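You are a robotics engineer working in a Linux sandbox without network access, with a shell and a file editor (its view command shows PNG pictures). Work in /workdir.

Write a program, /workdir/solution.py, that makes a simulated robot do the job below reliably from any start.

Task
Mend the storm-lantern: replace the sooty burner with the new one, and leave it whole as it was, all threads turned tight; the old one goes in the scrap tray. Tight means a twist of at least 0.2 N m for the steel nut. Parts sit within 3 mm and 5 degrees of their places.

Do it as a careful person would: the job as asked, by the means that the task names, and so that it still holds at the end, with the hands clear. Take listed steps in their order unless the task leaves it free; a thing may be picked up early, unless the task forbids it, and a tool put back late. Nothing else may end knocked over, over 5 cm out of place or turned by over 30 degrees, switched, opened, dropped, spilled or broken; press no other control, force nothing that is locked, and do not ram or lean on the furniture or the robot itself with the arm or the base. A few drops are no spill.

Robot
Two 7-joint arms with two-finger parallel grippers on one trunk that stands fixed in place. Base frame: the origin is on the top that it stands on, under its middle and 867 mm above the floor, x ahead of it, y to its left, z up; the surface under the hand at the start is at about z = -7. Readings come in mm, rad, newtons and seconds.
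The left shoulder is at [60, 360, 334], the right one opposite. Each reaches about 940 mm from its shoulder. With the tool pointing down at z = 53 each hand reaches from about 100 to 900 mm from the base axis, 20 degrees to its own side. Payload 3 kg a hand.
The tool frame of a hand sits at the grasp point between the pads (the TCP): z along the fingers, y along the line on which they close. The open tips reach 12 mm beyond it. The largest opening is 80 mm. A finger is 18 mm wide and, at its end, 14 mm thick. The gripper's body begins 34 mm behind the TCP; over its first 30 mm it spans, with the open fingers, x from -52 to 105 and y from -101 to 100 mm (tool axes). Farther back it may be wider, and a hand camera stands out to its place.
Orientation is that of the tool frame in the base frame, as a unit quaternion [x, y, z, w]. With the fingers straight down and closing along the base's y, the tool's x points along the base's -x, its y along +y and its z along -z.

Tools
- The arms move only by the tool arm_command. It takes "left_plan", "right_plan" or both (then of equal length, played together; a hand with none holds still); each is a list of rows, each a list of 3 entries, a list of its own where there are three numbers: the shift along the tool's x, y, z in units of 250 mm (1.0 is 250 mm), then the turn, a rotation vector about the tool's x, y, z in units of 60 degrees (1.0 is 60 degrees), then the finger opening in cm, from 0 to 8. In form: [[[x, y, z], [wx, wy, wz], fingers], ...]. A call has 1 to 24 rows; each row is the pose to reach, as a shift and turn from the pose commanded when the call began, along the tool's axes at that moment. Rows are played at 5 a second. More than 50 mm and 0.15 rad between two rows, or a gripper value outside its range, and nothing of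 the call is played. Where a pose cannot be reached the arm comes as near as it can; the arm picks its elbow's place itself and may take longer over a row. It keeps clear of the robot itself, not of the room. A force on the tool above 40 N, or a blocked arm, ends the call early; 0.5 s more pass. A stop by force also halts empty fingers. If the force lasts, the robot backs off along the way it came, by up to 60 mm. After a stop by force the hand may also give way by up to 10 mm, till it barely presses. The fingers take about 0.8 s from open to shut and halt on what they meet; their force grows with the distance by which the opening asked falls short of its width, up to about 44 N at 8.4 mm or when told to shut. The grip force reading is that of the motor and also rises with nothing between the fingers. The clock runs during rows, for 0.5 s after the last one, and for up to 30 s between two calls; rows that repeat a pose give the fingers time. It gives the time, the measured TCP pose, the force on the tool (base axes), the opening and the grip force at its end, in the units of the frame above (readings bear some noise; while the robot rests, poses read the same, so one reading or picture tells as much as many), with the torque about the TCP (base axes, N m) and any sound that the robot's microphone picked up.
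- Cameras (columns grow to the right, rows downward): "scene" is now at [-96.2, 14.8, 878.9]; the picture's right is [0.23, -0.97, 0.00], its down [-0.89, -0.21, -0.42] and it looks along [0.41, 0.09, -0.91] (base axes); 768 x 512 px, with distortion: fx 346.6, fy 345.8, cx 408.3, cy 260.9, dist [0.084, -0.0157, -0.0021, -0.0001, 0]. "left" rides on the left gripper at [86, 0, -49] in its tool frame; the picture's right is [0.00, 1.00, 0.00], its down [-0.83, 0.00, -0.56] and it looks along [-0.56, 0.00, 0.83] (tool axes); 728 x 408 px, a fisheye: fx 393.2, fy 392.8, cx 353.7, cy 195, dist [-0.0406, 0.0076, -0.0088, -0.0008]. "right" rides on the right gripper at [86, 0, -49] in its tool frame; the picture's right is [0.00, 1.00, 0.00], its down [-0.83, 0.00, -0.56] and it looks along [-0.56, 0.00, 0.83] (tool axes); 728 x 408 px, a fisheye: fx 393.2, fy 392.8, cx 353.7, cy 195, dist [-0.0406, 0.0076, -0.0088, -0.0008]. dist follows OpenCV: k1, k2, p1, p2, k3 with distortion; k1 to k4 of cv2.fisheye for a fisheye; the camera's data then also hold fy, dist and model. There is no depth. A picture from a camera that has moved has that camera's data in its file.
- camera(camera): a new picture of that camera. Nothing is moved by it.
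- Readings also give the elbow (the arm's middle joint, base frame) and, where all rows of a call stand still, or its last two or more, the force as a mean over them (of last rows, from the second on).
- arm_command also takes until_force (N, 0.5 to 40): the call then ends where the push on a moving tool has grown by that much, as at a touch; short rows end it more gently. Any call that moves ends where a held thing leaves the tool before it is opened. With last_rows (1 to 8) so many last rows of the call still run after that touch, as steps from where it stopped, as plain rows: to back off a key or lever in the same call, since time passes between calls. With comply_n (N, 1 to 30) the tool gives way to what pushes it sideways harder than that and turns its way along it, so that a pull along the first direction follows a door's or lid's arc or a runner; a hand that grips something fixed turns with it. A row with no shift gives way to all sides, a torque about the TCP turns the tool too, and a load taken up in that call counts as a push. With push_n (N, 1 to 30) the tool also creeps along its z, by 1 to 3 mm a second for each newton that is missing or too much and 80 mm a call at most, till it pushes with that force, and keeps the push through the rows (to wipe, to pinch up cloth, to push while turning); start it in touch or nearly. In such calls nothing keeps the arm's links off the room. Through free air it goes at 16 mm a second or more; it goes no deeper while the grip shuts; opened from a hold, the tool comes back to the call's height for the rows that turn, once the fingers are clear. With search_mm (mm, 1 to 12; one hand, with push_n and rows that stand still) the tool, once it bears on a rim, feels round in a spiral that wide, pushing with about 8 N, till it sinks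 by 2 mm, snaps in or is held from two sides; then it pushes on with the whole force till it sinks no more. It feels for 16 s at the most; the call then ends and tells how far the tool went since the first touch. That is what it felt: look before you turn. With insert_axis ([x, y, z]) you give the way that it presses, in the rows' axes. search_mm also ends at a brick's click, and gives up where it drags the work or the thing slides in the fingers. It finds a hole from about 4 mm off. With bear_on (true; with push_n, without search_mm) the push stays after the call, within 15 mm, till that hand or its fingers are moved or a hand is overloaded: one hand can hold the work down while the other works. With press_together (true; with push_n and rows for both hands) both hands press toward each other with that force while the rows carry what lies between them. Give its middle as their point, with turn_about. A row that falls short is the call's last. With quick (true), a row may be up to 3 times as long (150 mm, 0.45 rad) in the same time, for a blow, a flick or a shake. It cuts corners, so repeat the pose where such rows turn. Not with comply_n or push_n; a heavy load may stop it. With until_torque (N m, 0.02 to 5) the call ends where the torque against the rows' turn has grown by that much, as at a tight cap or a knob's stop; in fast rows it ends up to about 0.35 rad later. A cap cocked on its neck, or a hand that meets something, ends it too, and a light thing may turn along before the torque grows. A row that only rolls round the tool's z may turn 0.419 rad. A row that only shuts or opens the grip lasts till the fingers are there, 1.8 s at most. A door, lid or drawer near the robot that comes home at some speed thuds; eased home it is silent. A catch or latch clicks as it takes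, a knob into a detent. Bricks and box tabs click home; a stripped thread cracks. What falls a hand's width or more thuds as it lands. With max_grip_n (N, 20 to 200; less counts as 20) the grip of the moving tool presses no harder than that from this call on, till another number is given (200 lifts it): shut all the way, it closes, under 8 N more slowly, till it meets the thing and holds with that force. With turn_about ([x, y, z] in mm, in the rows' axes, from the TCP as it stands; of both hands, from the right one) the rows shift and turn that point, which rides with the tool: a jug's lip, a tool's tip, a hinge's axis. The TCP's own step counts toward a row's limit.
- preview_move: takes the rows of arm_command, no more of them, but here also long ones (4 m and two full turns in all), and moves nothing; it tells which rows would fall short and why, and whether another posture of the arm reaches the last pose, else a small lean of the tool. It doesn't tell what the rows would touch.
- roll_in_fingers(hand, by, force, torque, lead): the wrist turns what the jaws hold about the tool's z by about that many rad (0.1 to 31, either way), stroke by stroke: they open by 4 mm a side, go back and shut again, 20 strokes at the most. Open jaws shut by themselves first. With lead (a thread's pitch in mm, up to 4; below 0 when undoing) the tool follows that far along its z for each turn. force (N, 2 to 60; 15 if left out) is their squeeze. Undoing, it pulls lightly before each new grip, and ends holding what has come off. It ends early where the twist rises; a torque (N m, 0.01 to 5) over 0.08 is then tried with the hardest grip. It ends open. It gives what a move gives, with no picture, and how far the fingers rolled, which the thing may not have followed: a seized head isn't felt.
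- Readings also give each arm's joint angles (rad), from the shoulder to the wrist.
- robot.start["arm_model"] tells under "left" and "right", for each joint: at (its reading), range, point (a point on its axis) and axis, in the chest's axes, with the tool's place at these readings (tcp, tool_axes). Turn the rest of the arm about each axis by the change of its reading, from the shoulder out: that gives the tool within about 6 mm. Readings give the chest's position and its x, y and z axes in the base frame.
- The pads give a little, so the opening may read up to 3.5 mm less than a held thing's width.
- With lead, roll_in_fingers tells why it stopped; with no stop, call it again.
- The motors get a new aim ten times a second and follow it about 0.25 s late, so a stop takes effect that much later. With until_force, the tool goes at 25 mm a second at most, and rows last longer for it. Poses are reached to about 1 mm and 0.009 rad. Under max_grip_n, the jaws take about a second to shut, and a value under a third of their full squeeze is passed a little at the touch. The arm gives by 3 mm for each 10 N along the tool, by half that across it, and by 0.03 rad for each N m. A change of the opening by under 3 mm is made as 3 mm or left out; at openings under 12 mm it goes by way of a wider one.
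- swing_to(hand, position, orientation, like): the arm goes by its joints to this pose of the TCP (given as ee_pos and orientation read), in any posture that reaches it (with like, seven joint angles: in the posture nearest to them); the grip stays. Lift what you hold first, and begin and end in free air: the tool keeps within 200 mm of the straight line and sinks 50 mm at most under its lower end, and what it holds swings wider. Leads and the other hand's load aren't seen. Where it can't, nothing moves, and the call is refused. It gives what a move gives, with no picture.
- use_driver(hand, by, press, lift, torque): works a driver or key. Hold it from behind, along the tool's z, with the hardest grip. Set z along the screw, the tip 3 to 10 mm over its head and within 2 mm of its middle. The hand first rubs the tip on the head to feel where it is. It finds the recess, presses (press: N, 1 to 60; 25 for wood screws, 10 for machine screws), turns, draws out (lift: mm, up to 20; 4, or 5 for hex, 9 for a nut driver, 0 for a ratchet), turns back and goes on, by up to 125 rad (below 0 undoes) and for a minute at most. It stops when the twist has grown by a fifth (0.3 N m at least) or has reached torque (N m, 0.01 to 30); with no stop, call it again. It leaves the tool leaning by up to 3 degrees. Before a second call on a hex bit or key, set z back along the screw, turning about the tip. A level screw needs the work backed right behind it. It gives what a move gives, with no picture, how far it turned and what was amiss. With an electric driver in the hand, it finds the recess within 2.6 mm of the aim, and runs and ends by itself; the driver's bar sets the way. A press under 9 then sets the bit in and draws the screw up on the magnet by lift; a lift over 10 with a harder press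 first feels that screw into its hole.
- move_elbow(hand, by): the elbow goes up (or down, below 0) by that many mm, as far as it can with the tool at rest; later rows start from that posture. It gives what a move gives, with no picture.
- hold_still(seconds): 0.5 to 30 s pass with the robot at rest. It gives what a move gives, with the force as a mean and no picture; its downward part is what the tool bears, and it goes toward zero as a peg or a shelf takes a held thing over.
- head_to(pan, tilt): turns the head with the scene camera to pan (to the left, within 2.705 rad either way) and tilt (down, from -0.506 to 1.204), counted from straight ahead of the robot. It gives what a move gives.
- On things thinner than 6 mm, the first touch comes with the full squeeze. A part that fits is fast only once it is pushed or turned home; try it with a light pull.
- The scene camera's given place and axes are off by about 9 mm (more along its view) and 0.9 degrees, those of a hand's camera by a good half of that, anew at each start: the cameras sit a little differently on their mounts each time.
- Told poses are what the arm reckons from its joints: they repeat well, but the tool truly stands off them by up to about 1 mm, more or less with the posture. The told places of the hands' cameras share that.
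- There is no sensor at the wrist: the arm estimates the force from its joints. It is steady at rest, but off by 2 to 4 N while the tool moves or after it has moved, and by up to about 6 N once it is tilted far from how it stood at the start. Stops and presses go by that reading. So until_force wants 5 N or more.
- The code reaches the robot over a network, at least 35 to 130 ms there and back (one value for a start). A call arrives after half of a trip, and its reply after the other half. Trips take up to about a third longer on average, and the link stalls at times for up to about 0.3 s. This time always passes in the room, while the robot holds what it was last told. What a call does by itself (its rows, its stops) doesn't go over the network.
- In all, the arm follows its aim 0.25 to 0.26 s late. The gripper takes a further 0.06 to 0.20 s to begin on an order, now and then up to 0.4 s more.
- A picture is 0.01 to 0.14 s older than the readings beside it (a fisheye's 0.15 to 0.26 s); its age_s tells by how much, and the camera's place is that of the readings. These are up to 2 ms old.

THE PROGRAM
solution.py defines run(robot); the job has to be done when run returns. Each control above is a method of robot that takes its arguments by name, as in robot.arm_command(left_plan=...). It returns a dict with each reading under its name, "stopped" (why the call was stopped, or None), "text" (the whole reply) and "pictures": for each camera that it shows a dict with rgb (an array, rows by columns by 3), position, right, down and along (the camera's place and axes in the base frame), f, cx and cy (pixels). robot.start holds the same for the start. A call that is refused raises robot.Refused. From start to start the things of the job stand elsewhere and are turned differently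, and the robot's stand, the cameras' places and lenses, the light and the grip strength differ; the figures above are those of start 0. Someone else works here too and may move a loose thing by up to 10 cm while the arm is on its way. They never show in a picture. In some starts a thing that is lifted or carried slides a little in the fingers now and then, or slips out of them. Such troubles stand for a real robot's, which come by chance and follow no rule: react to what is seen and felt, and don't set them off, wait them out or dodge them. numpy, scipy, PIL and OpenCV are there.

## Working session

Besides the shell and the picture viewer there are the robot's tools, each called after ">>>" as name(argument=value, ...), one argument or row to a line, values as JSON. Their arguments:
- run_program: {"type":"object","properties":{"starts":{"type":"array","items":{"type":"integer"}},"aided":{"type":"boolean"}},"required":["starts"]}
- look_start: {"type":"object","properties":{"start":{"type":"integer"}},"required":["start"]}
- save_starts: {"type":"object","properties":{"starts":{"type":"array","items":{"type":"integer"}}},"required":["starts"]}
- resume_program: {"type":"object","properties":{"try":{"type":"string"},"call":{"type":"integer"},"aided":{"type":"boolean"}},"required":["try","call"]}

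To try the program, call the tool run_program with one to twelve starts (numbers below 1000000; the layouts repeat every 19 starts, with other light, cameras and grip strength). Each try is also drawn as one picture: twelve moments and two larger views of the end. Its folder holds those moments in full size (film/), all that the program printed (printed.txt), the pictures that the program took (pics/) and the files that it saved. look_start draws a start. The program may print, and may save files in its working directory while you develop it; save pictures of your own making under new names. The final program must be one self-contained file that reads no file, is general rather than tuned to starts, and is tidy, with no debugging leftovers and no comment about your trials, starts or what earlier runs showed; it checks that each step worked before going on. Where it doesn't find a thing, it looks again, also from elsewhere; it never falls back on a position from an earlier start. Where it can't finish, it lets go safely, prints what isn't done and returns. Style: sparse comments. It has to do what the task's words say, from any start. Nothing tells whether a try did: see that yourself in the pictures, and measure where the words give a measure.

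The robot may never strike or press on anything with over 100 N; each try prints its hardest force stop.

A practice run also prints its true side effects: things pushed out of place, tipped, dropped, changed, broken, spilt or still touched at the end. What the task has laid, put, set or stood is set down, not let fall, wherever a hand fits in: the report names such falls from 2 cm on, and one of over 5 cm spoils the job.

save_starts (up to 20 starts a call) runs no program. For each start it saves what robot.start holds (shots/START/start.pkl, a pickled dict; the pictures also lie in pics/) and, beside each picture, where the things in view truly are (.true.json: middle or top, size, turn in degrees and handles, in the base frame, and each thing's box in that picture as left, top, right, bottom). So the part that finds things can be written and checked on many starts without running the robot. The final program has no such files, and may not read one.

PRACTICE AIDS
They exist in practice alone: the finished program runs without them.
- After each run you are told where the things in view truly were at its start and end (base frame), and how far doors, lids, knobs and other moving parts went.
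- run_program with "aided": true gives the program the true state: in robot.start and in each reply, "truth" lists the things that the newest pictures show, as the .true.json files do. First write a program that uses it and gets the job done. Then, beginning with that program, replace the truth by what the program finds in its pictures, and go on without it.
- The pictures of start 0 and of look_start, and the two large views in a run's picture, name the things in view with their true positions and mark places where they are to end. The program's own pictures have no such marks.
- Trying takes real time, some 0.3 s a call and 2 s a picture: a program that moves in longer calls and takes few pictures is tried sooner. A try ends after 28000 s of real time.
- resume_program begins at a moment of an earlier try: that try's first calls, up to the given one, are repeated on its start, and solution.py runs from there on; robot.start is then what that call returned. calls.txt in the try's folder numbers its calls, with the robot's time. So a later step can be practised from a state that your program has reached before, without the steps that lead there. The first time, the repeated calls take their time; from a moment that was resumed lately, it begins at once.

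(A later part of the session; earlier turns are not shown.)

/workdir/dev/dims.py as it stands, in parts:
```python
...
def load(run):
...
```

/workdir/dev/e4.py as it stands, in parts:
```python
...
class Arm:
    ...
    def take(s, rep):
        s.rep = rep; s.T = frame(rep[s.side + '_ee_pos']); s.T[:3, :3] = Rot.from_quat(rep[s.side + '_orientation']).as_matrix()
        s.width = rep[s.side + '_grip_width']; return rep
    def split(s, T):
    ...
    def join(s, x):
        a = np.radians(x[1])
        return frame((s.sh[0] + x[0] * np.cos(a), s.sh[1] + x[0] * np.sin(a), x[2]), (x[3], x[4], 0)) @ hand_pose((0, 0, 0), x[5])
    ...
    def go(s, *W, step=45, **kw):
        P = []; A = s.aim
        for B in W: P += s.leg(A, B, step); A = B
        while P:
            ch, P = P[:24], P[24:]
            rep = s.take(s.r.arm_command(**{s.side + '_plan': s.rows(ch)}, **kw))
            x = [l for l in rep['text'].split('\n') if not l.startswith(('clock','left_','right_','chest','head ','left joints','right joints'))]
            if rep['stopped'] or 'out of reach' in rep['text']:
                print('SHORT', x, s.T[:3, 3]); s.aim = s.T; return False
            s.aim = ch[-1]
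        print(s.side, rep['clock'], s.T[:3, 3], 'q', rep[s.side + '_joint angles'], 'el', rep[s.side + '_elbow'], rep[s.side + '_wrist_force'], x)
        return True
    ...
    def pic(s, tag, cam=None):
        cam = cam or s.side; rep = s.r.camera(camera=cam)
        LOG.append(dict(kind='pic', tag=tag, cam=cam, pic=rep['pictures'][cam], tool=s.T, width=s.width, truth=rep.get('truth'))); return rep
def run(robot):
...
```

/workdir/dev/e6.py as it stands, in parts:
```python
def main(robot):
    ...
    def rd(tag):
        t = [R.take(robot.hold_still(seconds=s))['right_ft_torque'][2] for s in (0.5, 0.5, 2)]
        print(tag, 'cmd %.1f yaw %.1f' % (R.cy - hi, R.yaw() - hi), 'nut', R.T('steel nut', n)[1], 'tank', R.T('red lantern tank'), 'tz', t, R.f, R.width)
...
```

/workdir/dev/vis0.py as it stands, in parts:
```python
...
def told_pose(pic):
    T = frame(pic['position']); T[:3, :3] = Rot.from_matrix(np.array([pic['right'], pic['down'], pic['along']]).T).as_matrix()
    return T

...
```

View /workdir/v/a.png

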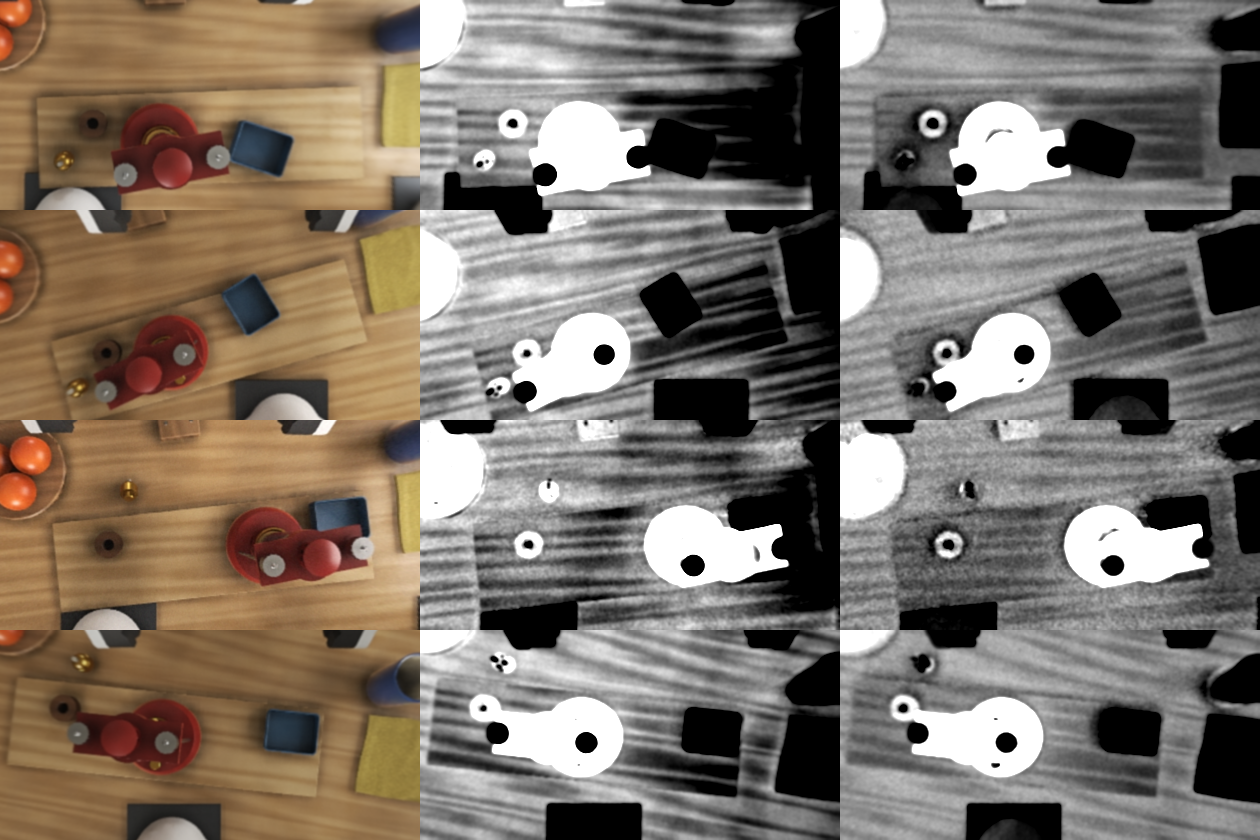

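```bash
mkdir -p /workdir/src && cd /workdir/src && cat > a_geom.py <<'EOF'
"""Mend the storm-lantern: open it, swap the sooty burner for the new one, close it tight.

Lengths are in mm, angles in degrees, poses are 4 x 4 matrices.
"""
import cv2
import numpy as np
from numpy.linalg import inv, norm
from scipy.ndimage import gaussian_filter1d
from scipy.spatial import ConvexHull
from scipy.spatial.transform import Rotation

UP = np.array([0., 0., 1.])


class Setback(Exception):
    """A step went wrong in a way that another try may put right."""


class Failure(Exception):
    """The job cannot be finished."""


# ---------------------------------------------------------------- geometry

def frame(place=(0, 0, 0), turn=(0, 0, 0)):
    pose = np.eye(4)
    pose[:3, :3] = cv2.Rodrigues(np.radians(np.array(turn, float)))[0]
    pose[:3, 3] = place
    return pose


def carry(pose, points):
    return np.asarray(points, float) @ pose[:3, :3].T + pose[:3, 3]


def raised(pose, height):
    return frame(UP * height) @ pose


def turned(pose, angle):
    """The pose turned about the vertical through its own origin."""
    return frame(pose[:3, 3], UP * angle) @ frame(-pose[:3, 3]) @ pose


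def hand_pose(place, yaw=0, pitch=0):
    """Fingers down; a positive pitch lifts the camera's side of the hand."""
    return frame(place, UP * yaw) @ frame(turn=(0, 180 + pitch, 0))


def unit(v):
    return v / (norm(v, axis=-1, keepdims=True) + 1e-12)


def bearing(v):
    return np.degrees(np.arctan2(v[1], v[0]))


def wrap(angle, span=360):
    return (angle + span / 2) % span - span / 2


def swing(a, b):
    """The shortest turn that takes direction a to direction b."""
    axis = np.cross(a, b)
    return unit(axis) * bearing((a @ b, norm(axis)))


def rotvec(pose):
    return Rotation.from_matrix(pose[:3, :3]).as_rotvec(degrees=True)


def apart(a, b):
    """Distance and angle between two poses."""
    return norm(a[:3, 3] - b[:3, 3]), norm(rotvec(inv(a) @ b))


# ---------------------------------------------------------------- shapes

class Solid:
    """A convex piece; its paint names the kind of edge that it shows in a picture."""

    def __init__(self, paint, points, corners=None):
        self.paint, self.points = paint, np.array(points, float)
        corners = self.points if corners is None else corners
        self.middle = self.points.mean(0)
        self.size = norm(self.points - self.middle, axis=1).max()
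        opaque = paint != 'glass' and np.ptp(corners, axis=0).min() > 0.01
        self.faces = np.unique(ConvexHull(corners).equations.round(4), axis=0) if opaque else None
        rng = np.random.default_rng(0)
        a, b = rng.choice(corners, (2, int(3 * self.size)))
        self.cloud = np.r_[corners, a + (b - a) * rng.random((len(a), 1))]

    def cut(self, points, eye):
        """Which of the points it hides from the eye, and which it stands behind."""
        hit, front = np.zeros((2, len(points)), bool)
        if self.faces is None:
            return hit, front
        rays = unit(eye - points)
        off = self.middle - points
        near = (off ** 2).sum(1) - (off * rays).sum(1) ** 2 < self.size ** 2
        if near.any():
            slope = rays[near] @ self.faces[:, :3].T
            t = -(points[near] @ self.faces[:, :3].T + self.faces[:, 3]) / (slope + 1e-12)
            leave = np.where(slope > 0, t, 1e9).min(1)
            hit[near] = np.where(slope < 0, t, -1e9).max(1) < leave - 0.05
            front[near] = leave > 0.4
        return hit & front, hit & ~front


def lathe(paint, *profile, x=0.):
    a = np.radians(np.arange(0, 360, 5))
    rings = np.array([np.c_[x + r * np.cos(a), r * np.sin(a), z + 0 * a] for r, z in profile])
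    return Solid(paint, rings.reshape(-1, 3), rings[:, ::3].reshape(-1, 3))


def box(paint, xs, ys, zs):
    return Solid(paint, [(x, y, z) for x in xs for y in ys for z in zs])


def prism(paint, xs, *section):
    return Solid(paint, [(x, y, z) for x in xs for y, z in section])


def burner(paint, wick):
    return [lathe(paint, (16.5, 10), (16.5, 26.65)), lathe(paint, (8.3, 0), (8.3, 10)),
            lathe(paint, (16.9, 26.65), (14.8, 30), (10.9, 35.5), (5.6, 39)), lathe(wick, (4, 39), (4, 46))]


POSTS = (55, -55)
TANK = [lathe('red', (68.8, 0), (70.9, 8), (71.8, 18), (71.3, 28), (63.5, 39.2)), lathe(None, (32, 39.2), (32, 49)),
        lathe('brass', (34.3, 57.8)), lathe('hollow', (31, 57.8)), lathe('dark', (10.5, 49.05)),
        *[lathe('post', (3, 39.2), (3, 184.5), (2, 185.5), x=x) for x in POSTS],
        *[lathe('steel', (7.5, 154.3), (7.5, 159.3), x=x) for x in POSTS]]
HOOD = [box('red', (-69, 69), (-26.7, 26.7), (8.1, 14)), lathe('red', (32.8, 0), (32.8, 14)),
        lathe('red', (17, 14), (17, 34)), lathe('red', (22.1, 35.9), (16, 38.9), (8, 43)),
        *[lathe('hole', (4.15, 14.05), x=x) for x in POSTS]]
NUT = [lathe('steel', (13.5, 4), (13.5, 15)), lathe('face', (13.5, 15.02)), lathe('dark', (3.1, 15.05)),
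       lathe(None, (7, 0), (7, 5))]
CHIMNEY = [lathe('glass', (27.9, 0), (27.9, 110))]
TRAY = [box('blue', (-50, 50), (-40, 40), (0, 22))]
BOARD = [box(None, (-88, 88), (-310, 310), (-9, 0))]
FINGER = [box('white', (8.75,), (9.41, 14.49), (-5, 10.08)), box('dark', (-8.75, 8.75), (0.07, 9.41), (-5, 9.93)),
          prism('white', (9.5,), (14.77, -5), (28.08, -25), (18.18, -25), (9.41, -5)),
          box(None, (-8, 8), (9, 13), (-5, 10)), prism(None, (-9, 9), (0, -6), (14, -6), (0, -25), (26, -25))]


class Body:
    """Solids at a pose in the frame of what carries them; without a base, in the room."""

    def __init__(self, solids, pose, base=None, height=0.):
        self.solids, self.pose, self.base, self.height = solids, pose, base, height

    @property
    def world(self):
        return world_of(self.base) @ self.pose

    @property
    def centre(self):
        return carry(self.world, UP * self.height)

    def attach(self, base):
        self.pose, self.base = inv(world_of(base)) @ self.world, base

    def nudge(self, step):
        pivot = carry(self.pose, UP * self.height)
        self.pose = frame(pivot + step[:3], step[3:]) @ frame(-pivot) @ self.pose


def world_of(base):
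    return np.eye(4) if base is None else base.world


class Thing(Body):
    """A thing of the job; its pose is None while its place is unknown."""

    def __init__(self, name, solids, height=0., round_=False, tilts=(0,)):
        super().__init__(solids, None, None, height)
        self.name, self.round, self.tilts = name, round_, tilts
        self.cloud = np.concatenate([solid.cloud for solid in solids])
        self.radius = norm(self.cloud[:, :2], axis=1).max()


class Part(Thing):
    """A loose part: gripped at `height` from straight above, else at `waist`; `depth` deep in its `seat`."""

    def __init__(self, name, solids, seat, depth, height, waist, width, gap, squeeze=30, **looks):
        super().__init__(name, solids, height, **looks)
        self.seat, self.depth, self.waist = frame(seat), depth, waist
        self.width, self.gap, self.squeeze = width, gap, squeeze


EOF
cat > b_vision.py <<'EOF'
# ---------------------------------------------------------------- vision

# Weights of the relative step in red, green and blue from outside to inside, and of any step.
CUES = {'red': (1, -1, 0, 0), 'brass': (0, 1, -1, .15), 'blue': (-1, 0, 1, 0), 'glass': (-4, 0, 4, 0),
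        'dark': (-.33, -.33, -.33, 0), 'white': (.2, .3, .5, 0), 'hollow': (0, -1, 0, 0), 'soot': (-1, 0, 0, 0),
        **dict.fromkeys(('steel', 'face', 'post', 'hole'), (0, 0, 0, 1))}
# Mean and spread of log red/green, log green/blue and log brightness, counted from the table's wood.
TINTS = {'red': ((.62, -.27, -.6), (.25, .2, 1)), 'brass': ((.08, .42, -.3), (.12, .22, 1)),
         'blue': ((-.46, -.53, -.5), (.2, .2, 1)), 'steel': ((-.2, -.32, 0), (.09, .12, .6)),
         'glass': ((-.14, -.18, 0), (.06, .1, .4)), 'soot': ((-.13, -.23, -1.15), (.15, .2, .5))}
CELL = 4
GRID = np.stack(np.meshgrid(np.arange(60., 600, CELL), np.arange(-720., 720, CELL), indexing='ij'), -1)
COARSE, FINE = (12, 9, 7, 5, 4, 3, 2, 1.5, 1.2, 1.2), (4, 3, 2, 1.5, 1.2, 1.2)


class View:
    """A picture from a hand's camera."""

    def __init__(self, picture, tool, camera, opening):
        self.lens, self.tool, self.camera = picture, tool, camera
        self.rgb = cv2.GaussianBlur(picture['rgb'].astype(np.float32), (0, 0), 0.6)
        self.hand = [Body(FINGER, tool @ np.diag([1, s, 1, 1]) @ frame((0, opening / 2, 0))) for s in (1, -1)]

    @property
    def pose(self):
        return self.tool @ self.camera.pose

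    def project(self, points):
        p, lens = carry(inv(self.pose), points), self.lens
        r = np.hypot(p[..., 0], p[..., 1]) + 1e-9
        t = np.minimum(np.arctan2(r, p[..., 2]), 1.3)
        scale = t * np.polyval([*lens['dist'][3::-1], 1], t * t) / r
        return p[..., :2] * scale[..., None] * (lens['f'], lens['fy']) + (lens['cx'], lens['cy'])

    def sees(self, uv):
        return ((uv > 3) & (uv < np.array(self.rgb.shape[1::-1]) - 4)).all(-1)

    def tones(self, hidden=()):
        """Colours in the terms of TINTS; NaN where the hand or a hidden body is."""
        log = np.log(cv2.GaussianBlur(self.rgb, (0, 0), 1) + 8)
        tones = np.dstack([log[..., 0] - log[..., 1], log[..., 1] - log[..., 2], log.mean(2)])
        woody = (np.abs(tones[..., :2] - (.24, .36)) < (.15, .22)).all(2)
        if woody.any():
            tones -= np.median(tones[woody], axis=0)
        mask = np.zeros(tones.shape[:2], np.uint8)
        for body in [*self.hand, *hidden]:
            for solid in body.solids:
                uv = self.project(carry(body.world, solid.points))
                if self.sees(uv).any():
                    cv2.fillConvexPoly(mask, cv2.convexHull(uv.astype(np.int32)), 1)
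        tones[cv2.dilate(mask, disc(7)) > 0] = np.nan
        return tones

    def flatten(self, image, z):
        """The image laid on GRID at that height; NaN outside the picture."""
        uv = self.project(np.dstack([GRID, np.full(GRID.shape[:2], z)]))
        return np.where(self.sees(uv), sample(image, uv), np.nan)


def disc(radius):
    return cv2.getStructuringElement(cv2.MORPH_ELLIPSE, (2 * radius + 1,) * 2)


def sample(image, uv):
    return cv2.remap(np.asarray(image, np.float32), uv.astype(np.float32), None, cv2.INTER_LINEAR,
                     borderMode=cv2.BORDER_REPLICATE)


def outline(view, body, scene):
    """Visible points on the body's silhouettes, with their pixels, outward normals and paints."""
    world, eye = body.world, view.pose[:3, 3]
    own_eye = carry(inv(world), eye)
    pieces = [(np.zeros((0, 3)), np.zeros((0, 3)), np.zeros(0, str))]
    for solid in body.solids:
        ahead, rays = unit(solid.middle - own_eye), solid.points - own_eye
        if solid.paint is None or (rays @ ahead).min() < 5:
            continue
        across = unit(np.cross(ahead, (.3, .5, .8)))
        flat = np.c_[rays @ across, rays @ np.cross(ahead, across)] / (rays @ ahead)[:, None] * view.lens['f']
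        rim = cv2.convexHull(flat.astype(np.float32), returnPoints=False).ravel()
        rim = np.r_[rim, rim[0]]
        arc = np.r_[0, np.cumsum(norm(np.diff(flat[rim], axis=0), axis=1))]
        count = int(np.clip(arc[-1] / 4, 10, 120))
        at = np.interp((np.arange(count) + .5) / count * arc[-1], arc, np.arange(len(arc)))
        a, b = solid.points[rim[at.astype(int)]], solid.points[rim[at.astype(int) + 1]]
        pieces.append((a + (b - a) * (at % 1)[:, None], unit(b - a), np.full(count, solid.paint)))
    own, along, paint = (np.concatenate(x) for x in zip(*pieces))
    points = carry(world, own)
    uv = view.project(points)
    shown = view.sees(uv)
    for other in [*scene, *view.hand] if shown.any() else ():
        back = inv(other.world)
        theirs, their_eye = carry(back, points), carry(back, eye)
        for solid in other.solids:
            hidden, backed = solid.cut(theirs, their_eye)
            shown &= ~hidden & ~(backed & (paint == str(solid.paint)))
    tangent = unit(view.project(carry(world, own + 0.1 * along)) - uv)
    normal = tangent[:, ::-1] * (1, -1) * np.linalg.det(world)
    return points[shown], uv[shown], normal[shown], paint[shown]


def nearest_edges(view, uv, normal, paint, slack):
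    """For each outline pixel: how far along its normal a fitting edge lies, and a weight from 0 to 1."""
    if not len(uv):
        return np.zeros((2, 0))
    steps = np.arange(-2.5 * slack - 4, 2.5 * slack + 4.01, 0.5)
    line = uv[:, None] + normal[:, None] * steps[:, None]
    tangent = normal[:, None, ::-1] * (-1, 1)
    profile = sum(sample(view.rgb, line + k * tangent) for k in (-1.2, 0, 1.2)) / 3
    change = -6 * gaussian_filter1d(profile, 1.2, axis=1, order=1) / (gaussian_filter1d(profile, 10, axis=1) + 12)
    cue = np.array([CUES[p] for p in paint])
    edge = np.maximum((change * cue[:, None, :3]).sum(2) + cue[:, 3:] * np.sqrt((change ** 2).mean(2)), 0)
    before, here, after, steps = edge[:, :-2], edge[:, 1:-1], edge[:, 2:], steps[1:-1]
    weight = ((here >= before) & (here > after)) * here ** 2 / (here ** 2 + .15 ** 2) * np.exp(-.5 * (steps / slack) ** 2)
    offset = steps + .25 * np.clip((after - before) / np.maximum(2 * here - before - after, 1e-9), -1, 1)
    best = np.arange(len(uv)), weight.argmax(1)
    return offset[best], weight[best]


def fit(views, free, scene, slacks=FINE):
    """Move the free bodies, each within its spread (3 shifts, 3 turns), till outlines and edges agree."""
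    spread = np.concatenate(list(free.values())).astype(float)
    moved = np.zeros(len(spread))
    for slack in slacks:
        stiffness, pull = np.diag(spread ** -2), -moved / spread ** 2
        for view in views:
            for body in [*scene, *view.hand]:
                movers = [(6 * k, b) for k, b in enumerate(free) if b in (body, body.base, view.camera)]
                if not movers:
                    continue
                points, uv, normal, paint = outline(view, body, scene)
                offset, weight = nearest_edges(view, uv, normal, paint, slack)
                slope = ((view.project(points[:, None] + .1 * np.eye(3)) - uv[:, None]) * normal[:, None]).sum(2) / .1
                jacobian = np.zeros((len(points), len(spread)))
                for k, mover in movers:
                    if mover is view.camera:
                        axes, pivot = -view.tool[:3, :3], view.pose[:3, 3]
                    else:
                        axes, pivot = world_of(mover.base)[:3, :3], mover.centre
                    jacobian[:, k:k + 6] = np.c_[slope @ axes, np.cross(points - pivot, slope) @ axes]
                weighted = jacobian.T * weight / max(slack, 3) ** 2
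                stiffness += weighted @ jacobian
                pull += weighted @ offset
        step = np.linalg.solve(stiffness, pull)
        moved += step
        for body, own_step in zip(free, step.reshape(-1, 6)):
            body.nudge(own_step)


def match(views, thing, scene, slack=1.5):
    """The share of the outline of a thing, and of what it carries, that the pictures confirm."""
    weights = np.concatenate([nearest_edges(view, *outline(view, body, scene)[1:], slack)[1]
                              for view in views for body in scene if thing in (body, body.base)])
    return weights.sum() / (len(weights) + 5)


def top_view(views, images, z):
    layers = np.array([view.flatten(image, z) for view, image in zip(views, images)])
    return np.nansum(layers, axis=0) / (np.isfinite(layers).sum(0) + .2)


def contrast(layer, points, rim=3):
    """At each cell: the layer's mean in the footprint of the points, less its mean on a rim round it."""
    cells = np.round(points[:, 1::-1] / CELL).astype(np.int32)
    half = int(np.abs(cells).max()) + rim
    inside = cv2.fillConvexPoly(np.zeros((2 * half + 1,) * 2), cv2.convexHull(cells + half), 1)
    outside = cv2.dilate(inside, disc(rim)) - inside
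    return cv2.filter2D(layer, -1, inside / inside.sum() - outside / outside.sum(), borderType=cv2.BORDER_CONSTANT)


def attitudes(thing):
    """The ways a thing can rest on a level top, with its bulk over the origin."""
    for tilt in thing.tilts:
        yaws = range(0, 180, 15) if not thing.round else range(0, 360, 30) if tilt % 180 else (0,)
        for yaw in yaws:
            pose = frame(turn=UP * yaw) @ frame(turn=(0, tilt, 0))
            pose[:3, 3] = -np.r_[carry(pose, thing.solids[0].middle)[:2], carry(pose, thing.cloud)[:, 2].min()]
            yield pose


def sightings(views, thing, scene, level):
    """Cells where the thing's colour stands out, best first, each with the poses it may have there."""
    paint = thing.solids[0].paint
    mean, spread = TINTS[paint]
    images = [np.exp(-.5 * (((view.tones() - mean) / spread) ** 2).sum(2)) for view in views]
    poses, scores, layers = list(attitudes(thing)), [], {}
    for pose in poses:
        shapes = [(thing, pose)] + [(b, pose @ b.pose) for b in scene if b.base is thing and b.solids[0].paint == paint]
        score = 0
        for body, own in shapes:
            z = round(carry(own, body.solids[0].middle)[2], -1)
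            if z not in layers:
                layers[z] = top_view(views, images, z)
            score += contrast(layers[z], carry(own, np.concatenate([s.points for s in body.solids if s.paint == paint])))
        scores.append(score / len(shapes))
    scores = np.array(scores)
    for other in scene:
        if thing not in (other, other.base):
            scores[:, norm(GRID - other.centre[:2], axis=2) < min(other.radius, 30)] = 0
    least = max(0.1, 0.5 * scores.max())
    for _ in range(4):
        i, j = np.unravel_index(scores.argmax(), scores.shape)[1:]
        here = scores[:, i, j]
        if here.max() < least:
            return
        place = frame((*GRID[i, j], level(GRID[i, j])))
        yield [place @ pose for pose, score in zip(poses, here) if score > (.5 if thing.round else .9) * here.max()]
        scores[:, norm(GRID - GRID[i, j], axis=2) < 1.5 * thing.radius] = 0


def find(views, thing, scene, level):
    """Set the thing where the pictures show it best, and tell how well they do."""
    scene = [thing] + [body for body in scene if body is not thing and (body.base is None or body.base is thing or body.base.pose is not None)]

    def rate(pose, refine):
        thing.pose = pose
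        if refine:
            lean = 4 if pose[2, 2] < .9 else .01
            fit(views, {thing: (20, 20, 4, lean, lean, 20)}, scene, (7, 5) + FINE)
        return match(views, thing, scene, 1.5 if refine else 4), thing.pose

    seeds = [] if thing.pose is None else [thing.pose]
    for poses in sightings(views, thing, scene, level):
        seeds += sorted(poses, key=lambda pose: -rate(pose, False)[0])[:3] + poses[:thing.round]
    score, thing.pose = max([(0, None)] + [rate(pose, True) for pose in seeds], key=lambda rated: rated[0])
    return score


class Bench:
    """The table: where the work board lies, what is bare wood, and where other things may stand."""

    def __init__(self, views, scene, top):
        hues, odd = [], []
        for view in views:
            tones = view.tones(scene)
            hue = tones @ (1, -.3, .09)  # this mix cancels the wood's grain
            strange = (np.abs(hue) > .06) | (np.abs(tones[..., 1]) > .2) | (tones[..., 2] < -.9)
            strange = cv2.morphologyEx(strange.astype(np.uint8), cv2.MORPH_OPEN, disc(1))
            strange = cv2.morphologyEx(strange, cv2.MORPH_CLOSE, disc(8))
            hues.append(np.where(strange, np.nan, -np.clip(hue, -.035, .025)))
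            odd.append(np.where(np.isnan(hue), np.nan, strange))
        layer, corners = top_view(views, hues, top), BOARD[0].points
        yaws = np.arange(-40, 41, 2)
        scores = np.array([contrast(layer, carry(frame(turn=UP * yaw), corners), 8) for yaw in yaws])
        k, i, j = np.unravel_index(scores.argmax(), scores.shape)
        self.board, self.half, self.top = frame((*GRID[i, j], top), UP * yaws[k]), corners[-1, :2], top
        self.table = top + corners[0, 2]

        self.clutter = np.zeros((0, 3))
        for z in self.table + np.arange(210, -1, -30):
            votes = np.array([view.flatten(image, z) for view, image in zip(views, odd)])
            bare = (votes < .5).any(0)
            taken = cv2.morphologyEx(((votes > .5).any(0) & ~bare).astype(np.uint8), cv2.MORPH_OPEN, disc(2))
            cells = GRID[::3, ::3][taken[::3, ::3] > 0]
            self.clutter = np.r_[self.clutter, np.c_[cells, np.full(len(cells), z)]]
        bare &= np.abs(self.overhang(GRID)) > CELL
        self.room = CELL * cv2.distanceTransform(bare.astype(np.uint8), cv2.DIST_L2, 5)

    def overhang(self, xy):
        return (np.abs((xy - self.board[:2, 3]) @ self.board[:2, :2]) - self.half).max(-1)

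    def level(self, xy):
        return np.where(self.overhang(xy) < 0, self.top, self.table)


EOF
cat > c_arm.py <<'EOF'
# ---------------------------------------------------------------- arms

# The hand as blocks in the tool's frame: middle, half size, corner radius. The first is a finger.
HAND = np.array([(0, 7.25, -12, 9.5, 7.25, 22.5, 0), (0, 0, -44, 23, 101, 10, 8), (0, 0, -82, 32, 103, 28, 15),
                 (-38, 0, -64, 14, 17, 19, 0), (86, 0, -54, 20, 16, 24, 0), (50, 0, -70, 30, 9, 15, 0),
                 (0, 0, -123, 45, 45, 13, 45), (0, 0, -215, 90, 90, 80, 90)])


def hand_gaps(pose, opening, points, blocks):
    """The distance from each block of the hand to the nearest of the points."""
    local = carry(inv(pose), points)
    local = np.r_[local[(np.abs(local[:, :2]) < 170).all(1) & (local[:, 2] < 150)], [(0, 0, 500)]]
    local = np.repeat(local[None], len(blocks), 0)
    local[0, :, 1] = np.abs(local[0, :, 1]) - opening / 2 - .665 * np.clip(-5 - local[0, :, 2], 0, 20)
    out = np.abs(local - blocks[:, None, :3]) - blocks[:, None, 3:6]
    side = norm(np.maximum(out[..., :2] + blocks[:, None, 6:], 0), axis=2) - blocks[:, 6:]
    return np.hypot(np.maximum(side, 0), np.maximum(out[..., 2], 0)).min(1)


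class Arm:
    def __init__(self, robot, side):
        self.robot, self.side, self.sign = robot, side, 1 if side == 'left' else -1
        self.shoulder = np.array([60., 360 * self.sign, 334])
        self.rest = hand_pose((230, 710 * self.sign, 430), 20 * self.sign)
        self.read(robot.start)
        self.aim, self.gap, self.load, self.refused = self.world, 80, None, []
        picture = robot.start['pictures'][side]
        told = frame(picture['position'], rotvec(np.array([picture[k] for k in ('right', 'down', 'along')]).T))
        self.camera = Body([], inv(self.world) @ told, self)

    def read(self, reply):
        turn = Rotation.from_quat(reply[self.side + '_orientation']).as_rotvec(degrees=True)
        self.world = frame(reply[self.side + '_ee_pos'], turn)
        self.opening = reply[self.side + '_grip_width']
        self.twist = reply[self.side + '_ft_torque'][2]

    def blocks(self):
        if self.load is None:
            return HAND
        points = carry(self.load.pose, self.load.cloud)
        return np.r_[HAND, [(*(points.max(0) + points.min(0)) / 2, *np.ptp(points, axis=0) / 2, 0)]]

    def strain(self, pose):
        """How awkward the pose is with the elbow up; infinite where it is out of reach."""
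        axis = pose[:3, 2]
        wrist = pose[:3, 3] - 207 * axis - self.shoulder
        offset = outward = unit(wrist * (1, 1, 0))
        for _ in range(3):
            centre = wrist - 88 * offset
            span = norm(centre)
            dip = np.arccos(min((span ** 2 + 47624) / (785.6 * span), 1)) + .21 - np.arcsin(centre[2] / span)
            forearm = unit(centre * (1, 1, 0)) * np.cos(dip) - UP * np.sin(dip)
            offset = unit(forearm - forearm @ axis * axis)
        roll = wrap(bearing(-offset @ pose[:3, :2]) + 45 * self.sign)
        if not 222 < span < 706 or abs(roll) > 148 or forearm @ axis > .98 or offset @ outward < 0:
            return np.inf
        return ((span - 450) / 240) ** 4 + (roll / 150) ** 4 + 6 * norm(axis[:2])

    def polar(self, pose):
        lean, out = swing(-UP, pose[:3, 2]), pose[:3, 3] - self.shoulder
        yaw, middle = bearing(-(frame(turn=-lean) @ pose)[:3, 0]), bearing(out) - 45 * self.sign
        return np.array([norm(out[:2]), bearing(out), pose[2, 3], *lean[:2], middle + wrap(yaw - middle)])

    def path(self, start, *goals, step=45, turn=8):
        """Poses that lead round the arm's own base and keep the wrist within its range."""
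        poses = []
        for a, b in zip((start,) + goals, goals):
            first, last, farthest = self.polar(a), self.polar(b), max(a[0, 3], b[0, 3], 400)
            count, excess = 1, 1
            while excess >= 1:
                count = int(np.ceil(count * excess))
                leg = [a]
                for radius, azimuth, z, *lean, yaw in np.linspace(first, last, count + 1)[1:]:
                    x, y, _ = carry(frame(self.shoulder, UP * azimuth), (radius, 0, 0))
                    leg.append(frame((min(x, farthest), y, z), (*lean, 0)) @ hand_pose((0, 0, 0), yaw))
                excess = (np.array([apart(p, q) for p, q in zip(leg, leg[1:])]) / (step, turn)).max() - 1e-6
            poses += leg[1:]
        return poses

    def plan(self, poses):
        moves = [inv(self.aim) @ pose for pose in poses]
        return {self.side + '_plan': [[(m[:3, 3] / 250).tolist(), (rotvec(m) / 60).tolist(), self.gap / 10] for m in moves]}

    def can_reach(self, *goals):
        try:
            reply = self.robot.preview_move(**self.plan(self.path(self.aim, *goals, step=180, turn=45)))
        except self.robot.Refused:
            return False
        return 'fall short' not in reply['text']

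    def play(self, poses, **options):
        """Run through the poses; tell whether an expected touch ended it."""
        for k in range(0, len(poses), 24):
            rows = poses[k:k + 24]
            reply = self.robot.arm_command(**self.plan(rows), **options)
            self.read(reply)
            trouble = reply['stopped'] or ('a pose was out of reach' if 'out of reach' in reply['text'] else '')
            touched = 'as much as was asked' in trouble
            if touched:
                way = unit(rows[-1][:3, 3] - self.aim[:3, 3])
                self.aim = frame(way * (way @ (self.world - rows[-1])[:3, 3])) @ rows[-1]
            else:
                self.aim = self.world if trouble else rows[-1]
            if self.load and self.opening < self.load.width - 5:
                raise Setback(f'the {self.load.name} left the fingers')
            if touched:
                return True
            if trouble:
                raise Setback(trouble)
        return False

    def move(self, *goals, step=45, turn=8, **options):
        return self.play(self.path(self.aim, *goals, step=step, turn=turn) + [goals[-1]], **options)

    def creep(self, goal, step=5):
        """A slow move on which nothing should be met."""
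        if self.move(goal, step=step, until_force=12):
            raise Setback('the hand met something')

    def settle(self, goal):
        """Go to a pose and take out the sideways error that the joints' friction leaves."""
        self.move(goal)
        for _ in range(3):
            error = (goal - self.world)[:3, 3] * (1, 1, 0)
            if not 0.3 < norm(error) < 3:
                break
            self.move(frame(error) @ self.aim)

    def fingers(self, gap, **options):
        self.gap = gap
        self.play([self.aim] * 2, **options)

    def grip(self, part, squeeze=None):
        self.fingers(part.width - 14, max_grip_n=squeeze or part.squeeze)
        if abs(self.opening - part.width) > 3.5:
            self.fingers(part.gap)
            raise Setback(f'the fingers did not close on the {part.name}')

    def hold(self, part):
        part.attach(self)
        part.pose[1, 3] = 0
        self.load = part

    def let_go(self, home):
        part, self.load = self.load, None
        part.attach(home)
        self.fingers(part.gap)

    def snap(self):
        return View(self.robot.camera(camera=self.side)['pictures'][self.side], self.world, self.camera, self.opening)


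EOF
cd /workdir && cat > dev/t1.py <<'EOF'
import pickle, time
exec(''.join(open('src/'+f).read() for f in ('a_geom.py','b_vision.py','c_arm.py')))
from PIL import Image
np.set_printoptions(precision=1, suppress=True, linewidth=200)
class R: pass
ims=[]
for s in (4,8,9,11,16):
    r=R(); r.start=pickle.load(open(f'shots/{s}/start.pkl','rb')); A={k:Arm(r,k) for k in ('left','right')}
    L=[l for l in pickle.load(open(f'runs/008_start{s}/log.pkl','rb')) if l['tag']=='over' and l['cam']!='scene']
    V=[View(l['pic'],l['tool'],A[l['cam']].camera,l['width']) for l in L]
    T={t['name']:t for l in L for t in l['truth']}
    lan=Thing('red lantern tank',TANK,160); kids=[]
    for n,so,seat in (('hood',HOOD,(0,0,151.5)),('nut',NUT,(55,0,165.5)),('nut',NUT,(-55,0,165.5))):
        k=Thing(n,so); k.pose=frame(seat); k.base=lan; kids.append(k)
    scene=list(kids)
    for th,h in ((lan,92.7),(Thing('scrap tray',TRAY),11),(Thing('new burner',burner('brass','white'),32,True,(0,51,90,121)),23)):
        t0=time.time(); sc=find(V,th,scene,lambda xy:2.)
        print(s,th.name,'%.2f %.1fs'%(sc,time.time()-t0),carry(th.pose,UP*h)-T[th.name]['centre'],'yaw %.1f'%wrap(bearing(th.pose[:3,0])-T[th.name]['yaw'],180),'tilt %.0f'%norm(swing(UP,th.pose[:3,2]))); scene.append(th)
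    for th in (Thing('nut',NUT,15,True,(0,90,180)),Thing('glass',CHIMNEY,100,True,(0,90)),Thing('soot',burner('soot',None),32,True,(0,51,90,121)),Thing('hood',HOOD),Thing('new',burner('brass','white'),32,True,(0,51,90,121)),Thing('scrap tray',TRAY)):
        sc=find(V,th,scene,lambda xy:2.); print('   decoy',th.name,'%.2f'%sc,None if th.pose is None else th.pose[:3,3],end=';')
    t0=time.time(); B=Bench(V,scene,lan.pose[2,3]); print('\n  board',B.board[:3,3],bearing(B.board[:3,0])-90,[T.get('lantern work board',{}).get(k) for k in ('centre','yaw')],len(B.clutter),'%.1fs'%(time.time()-t0))
    im=np.nan_to_num(np.dstack([top_view(V,[v.rgb[...,c] for v in V],B.table) for c in range(3)])); im2=np.zeros_like(im); im2[...,1]=np.clip(B.room*4,0,255)
    for p in B.clutter[::-1]:
        i,j=((p[:2]-GRID[0,0])/CELL).astype(int); im2[i:i+3,j:j+3,0]=45+p[2]; im2[i:i+3,j:j+3,2]=120
    ims.append(np.hstack([im[::-1,::-1],im2[::-1,::-1]]))
Image.fromarray(np.vstack(ims).clip(0,255).astype(np.uint8)).resize((1260,1180)).save('v/a.png')
for run in ('009_start5',):
    a=A['right']
    for l in pickle.load(open(f'runs/{run}/log.pkl','rb'))[::25]:
        if l['kind']=='call': a.read(l['rep']); print(a.strain(a.world), l['rep']['right_joint angles'])
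EOF
python dev/t1.py
```

```text
4 red lantern tank 0.46 1.6s [ 1.4 -3.3 15.7] yaw 3.9 tilt 0Traceback (most recent call last):
  File "/workdir/dev/t1.py", line 18, in <module>
    print(s,th.name,'%.2f %.1fs'%(sc,time.time()-t0),carry(th.pose,UP*h)-T[th.name]['centre'],'yaw %.1f'%wrap(bearing(th.pose[:3,0])-T[th.name]['yaw'],180),'tilt %.0f'%norm(swing(UP,th.pose[:3,2]))); scene.append(th)
                                                                         ~^^^^^^^^^
KeyError: 'scrap tray'
```

View /workdir/v/a.png

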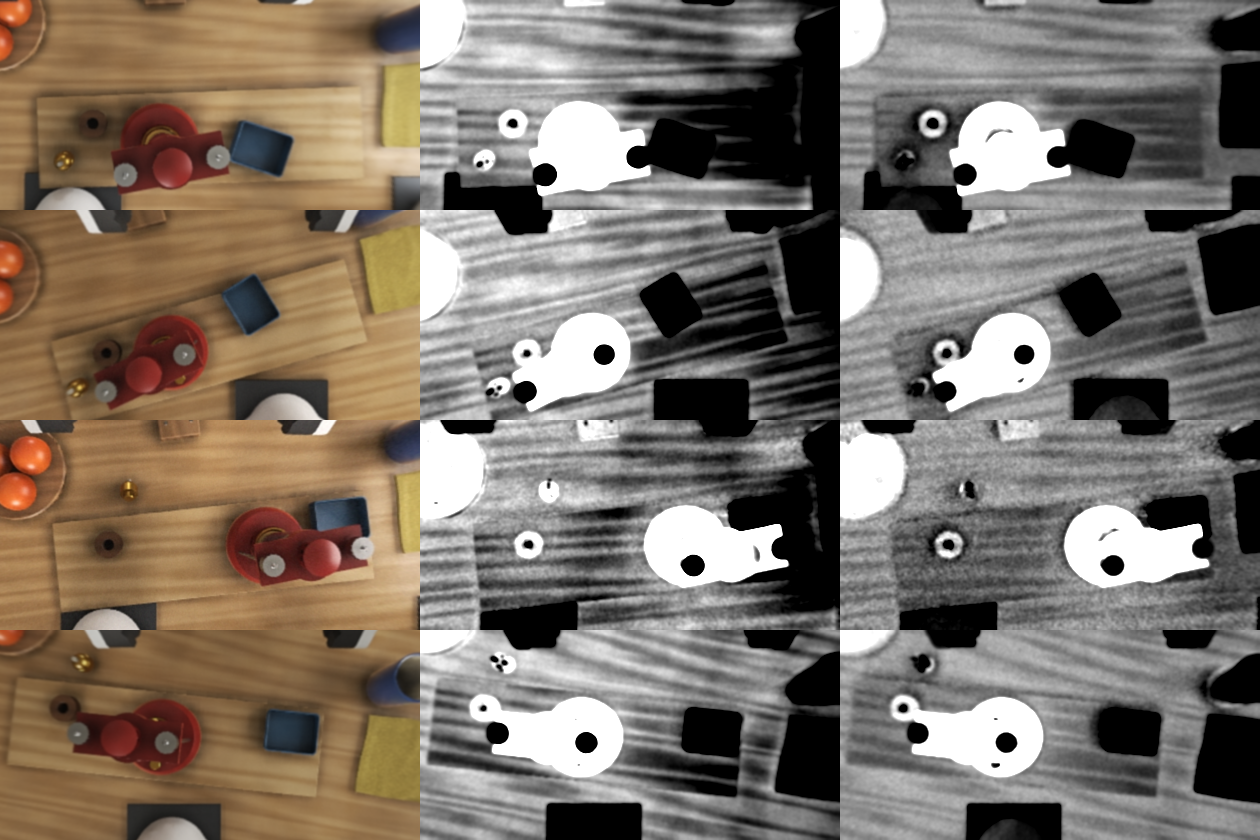

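```bash
cd /workdir && sed -i "s/    lan=Thing/    T['scrap tray']=dict(centre=np.array(T['scrap'].get('top',T['scrap'].get('centre')))+UP*7,yaw=T['scrap']['yaw'])\n    lan=Thing/" dev/t1.py && rm v/a.png; python dev/t1.py
```

```text
4 red lantern tank 0.46 1.5s [ 1.4 -3.3 15.7] yaw 3.9 tilt 0
4 scrap tray 0.47 0.4s [ 1.2 10.3  0.2] yaw 2.7 tilt 0
4 new burner 0.35 1.6s [-2.4 -2.1  2.1] yaw -19.9 tilt 0
   decoy nut 0.28 [  76.2 -322.4   15.7];   decoy glass 0.29 [ 376.6 -488.8    1.7];   decoy soot 0.31 [121.6 265.7  18.4];   decoy hood 0.09 [247.1 184.1   2.6];   decoy new 0.33 [ 495.7 -642.5   18.3];   decoy scrap tray 0.42 [208.6 -12.6   6.3];
  board [236. 116.  21.] -88.0 [None, None] 8947 0.5s
8 red lantern tank 0.47 0.6s [-2.4 -4.3 -0.9] yaw 1.0 tilt 0
8 scrap tray 0.44 0.3s [-0.6 -7.3  1. ] yaw -6.4 tilt 0
8 new burner 0.42 0.7s [-3.  -4.3 -4.2] yaw 30.7 tilt 0
   decoy nut 0.44 [  60.  -282.6   16.3];   decoy glass 0.32 [547.7  15.1  29.2];   decoy soot 0.44 [ 587.5 -719.4    2.4];   decoy hood 0.24 [293.5  32.9   1.8];   decoy new 0.44 [169.1 284.7   2.2];   decoy scrap tray 0.24 [ 332.8 -156.     2.2];
  board [244.  296.    5.4] -82.0 [[267.0, 108.0, 2.0], -83.0] 9922 0.4s
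9 red lantern tank 0.40 1.3s [-0.7 -5.6  5.8] yaw -9.9 tilt 0
9 scrap tray 0.45 0.3s [-0.2  2.5 -1.9] yaw -1.9 tilt 0
9 new burner 0.43 0.8s [-5.9 -9.3 -7. ] yaw -45.1 tilt 121
   decoy nut 0.42 [  66.7 -276.8   17.4];   decoy glass 0.43 [ 574.5 -278.7    1.3];   decoy soot 0.38 [331.7 526.3  17.7];   decoy hood 0.27 [ 212.3 -125.5    2.9];   decoy new 0.43 [154.   41.7   4.1];   decoy scrap tray 0.18 [ 307.  -298.6    1.1];
  board [ 240.  -196.     8.1] -74.0 [[237.0, -208.0, -3.0], -74.0] 11641 0.4s
11 red lantern tank 0.45 0.7s [-3.7 -4.   7. ] yaw 3.8 tilt 0
11 scrap tray 0.40 0.2s [-0.8 -3.9  4.8] yaw -5.5 tilt 0
11 new burner 0.61 0.5s [-5.7 -3.9  8.8] yaw 10.3 tilt 122
   decoy nut 0.46 [113.9 347.7  15.2];   decoy glass 0.28 [ 419.8 -463.6    2.3];   decoy soot 0.32 [116.9 408.   18.4];   decoy hood 0.21 [278.5  63.9   2.8];   decoy new 0.41 [363.9 325.3   9.3];   decoy scrap tray 0.25 [ 311.1 -106.9   -0.9];
  board [228.  312.   12.3] -84.0 [[247.0, 150.0, 1.0], -84.0] 10769 0.4s
16 red lantern tank 0.26 1.2s [-1.2  0.2 -4.7] yaw 5.8 tilt 0
16 scrap tray 0.29 0.3s [-1.5 -0.9  0.9] yaw 5.9 tilt 0
16 new burner 0.43 1.6s [-0.8  0.3  3.8] yaw 73.4 tilt 0
   decoy nut 0.46 [  60.5 -274.7   16.4];   decoy glass 0.31 [527.6 167.3  29.2];   decoy soot 0.33 [ 576.9 -436.5    2.4];   decoy hood 0.12 [326.4 364.6   2.3];   decoy new 0.44 [430.4 524.7   3.5];   decoy scrap tray 0.25 [303.8 135.3   1.1];
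  board [296.  372.    2.6] -96.0 [None, None] 11317 0.5s
0.042328157911032616 [0.213, 0.045, 0.086, 1.955, -0.005, 1.141, 0.3]
inf [-0.367, 1.012, 1.578, 2.304, -1.131, 1.215, -2.761]
inf [-0.389, 1.009, 1.63, 2.304, -1.103, 1.244, -2.765]
inf [0.623, 0.002, 0.483, 2.396, 0.0, 0.738, -3.515]
0.17387973546594912 [0.909, 0.061, 0.195, 2.409, -0.023, 0.665, 0.799]
```

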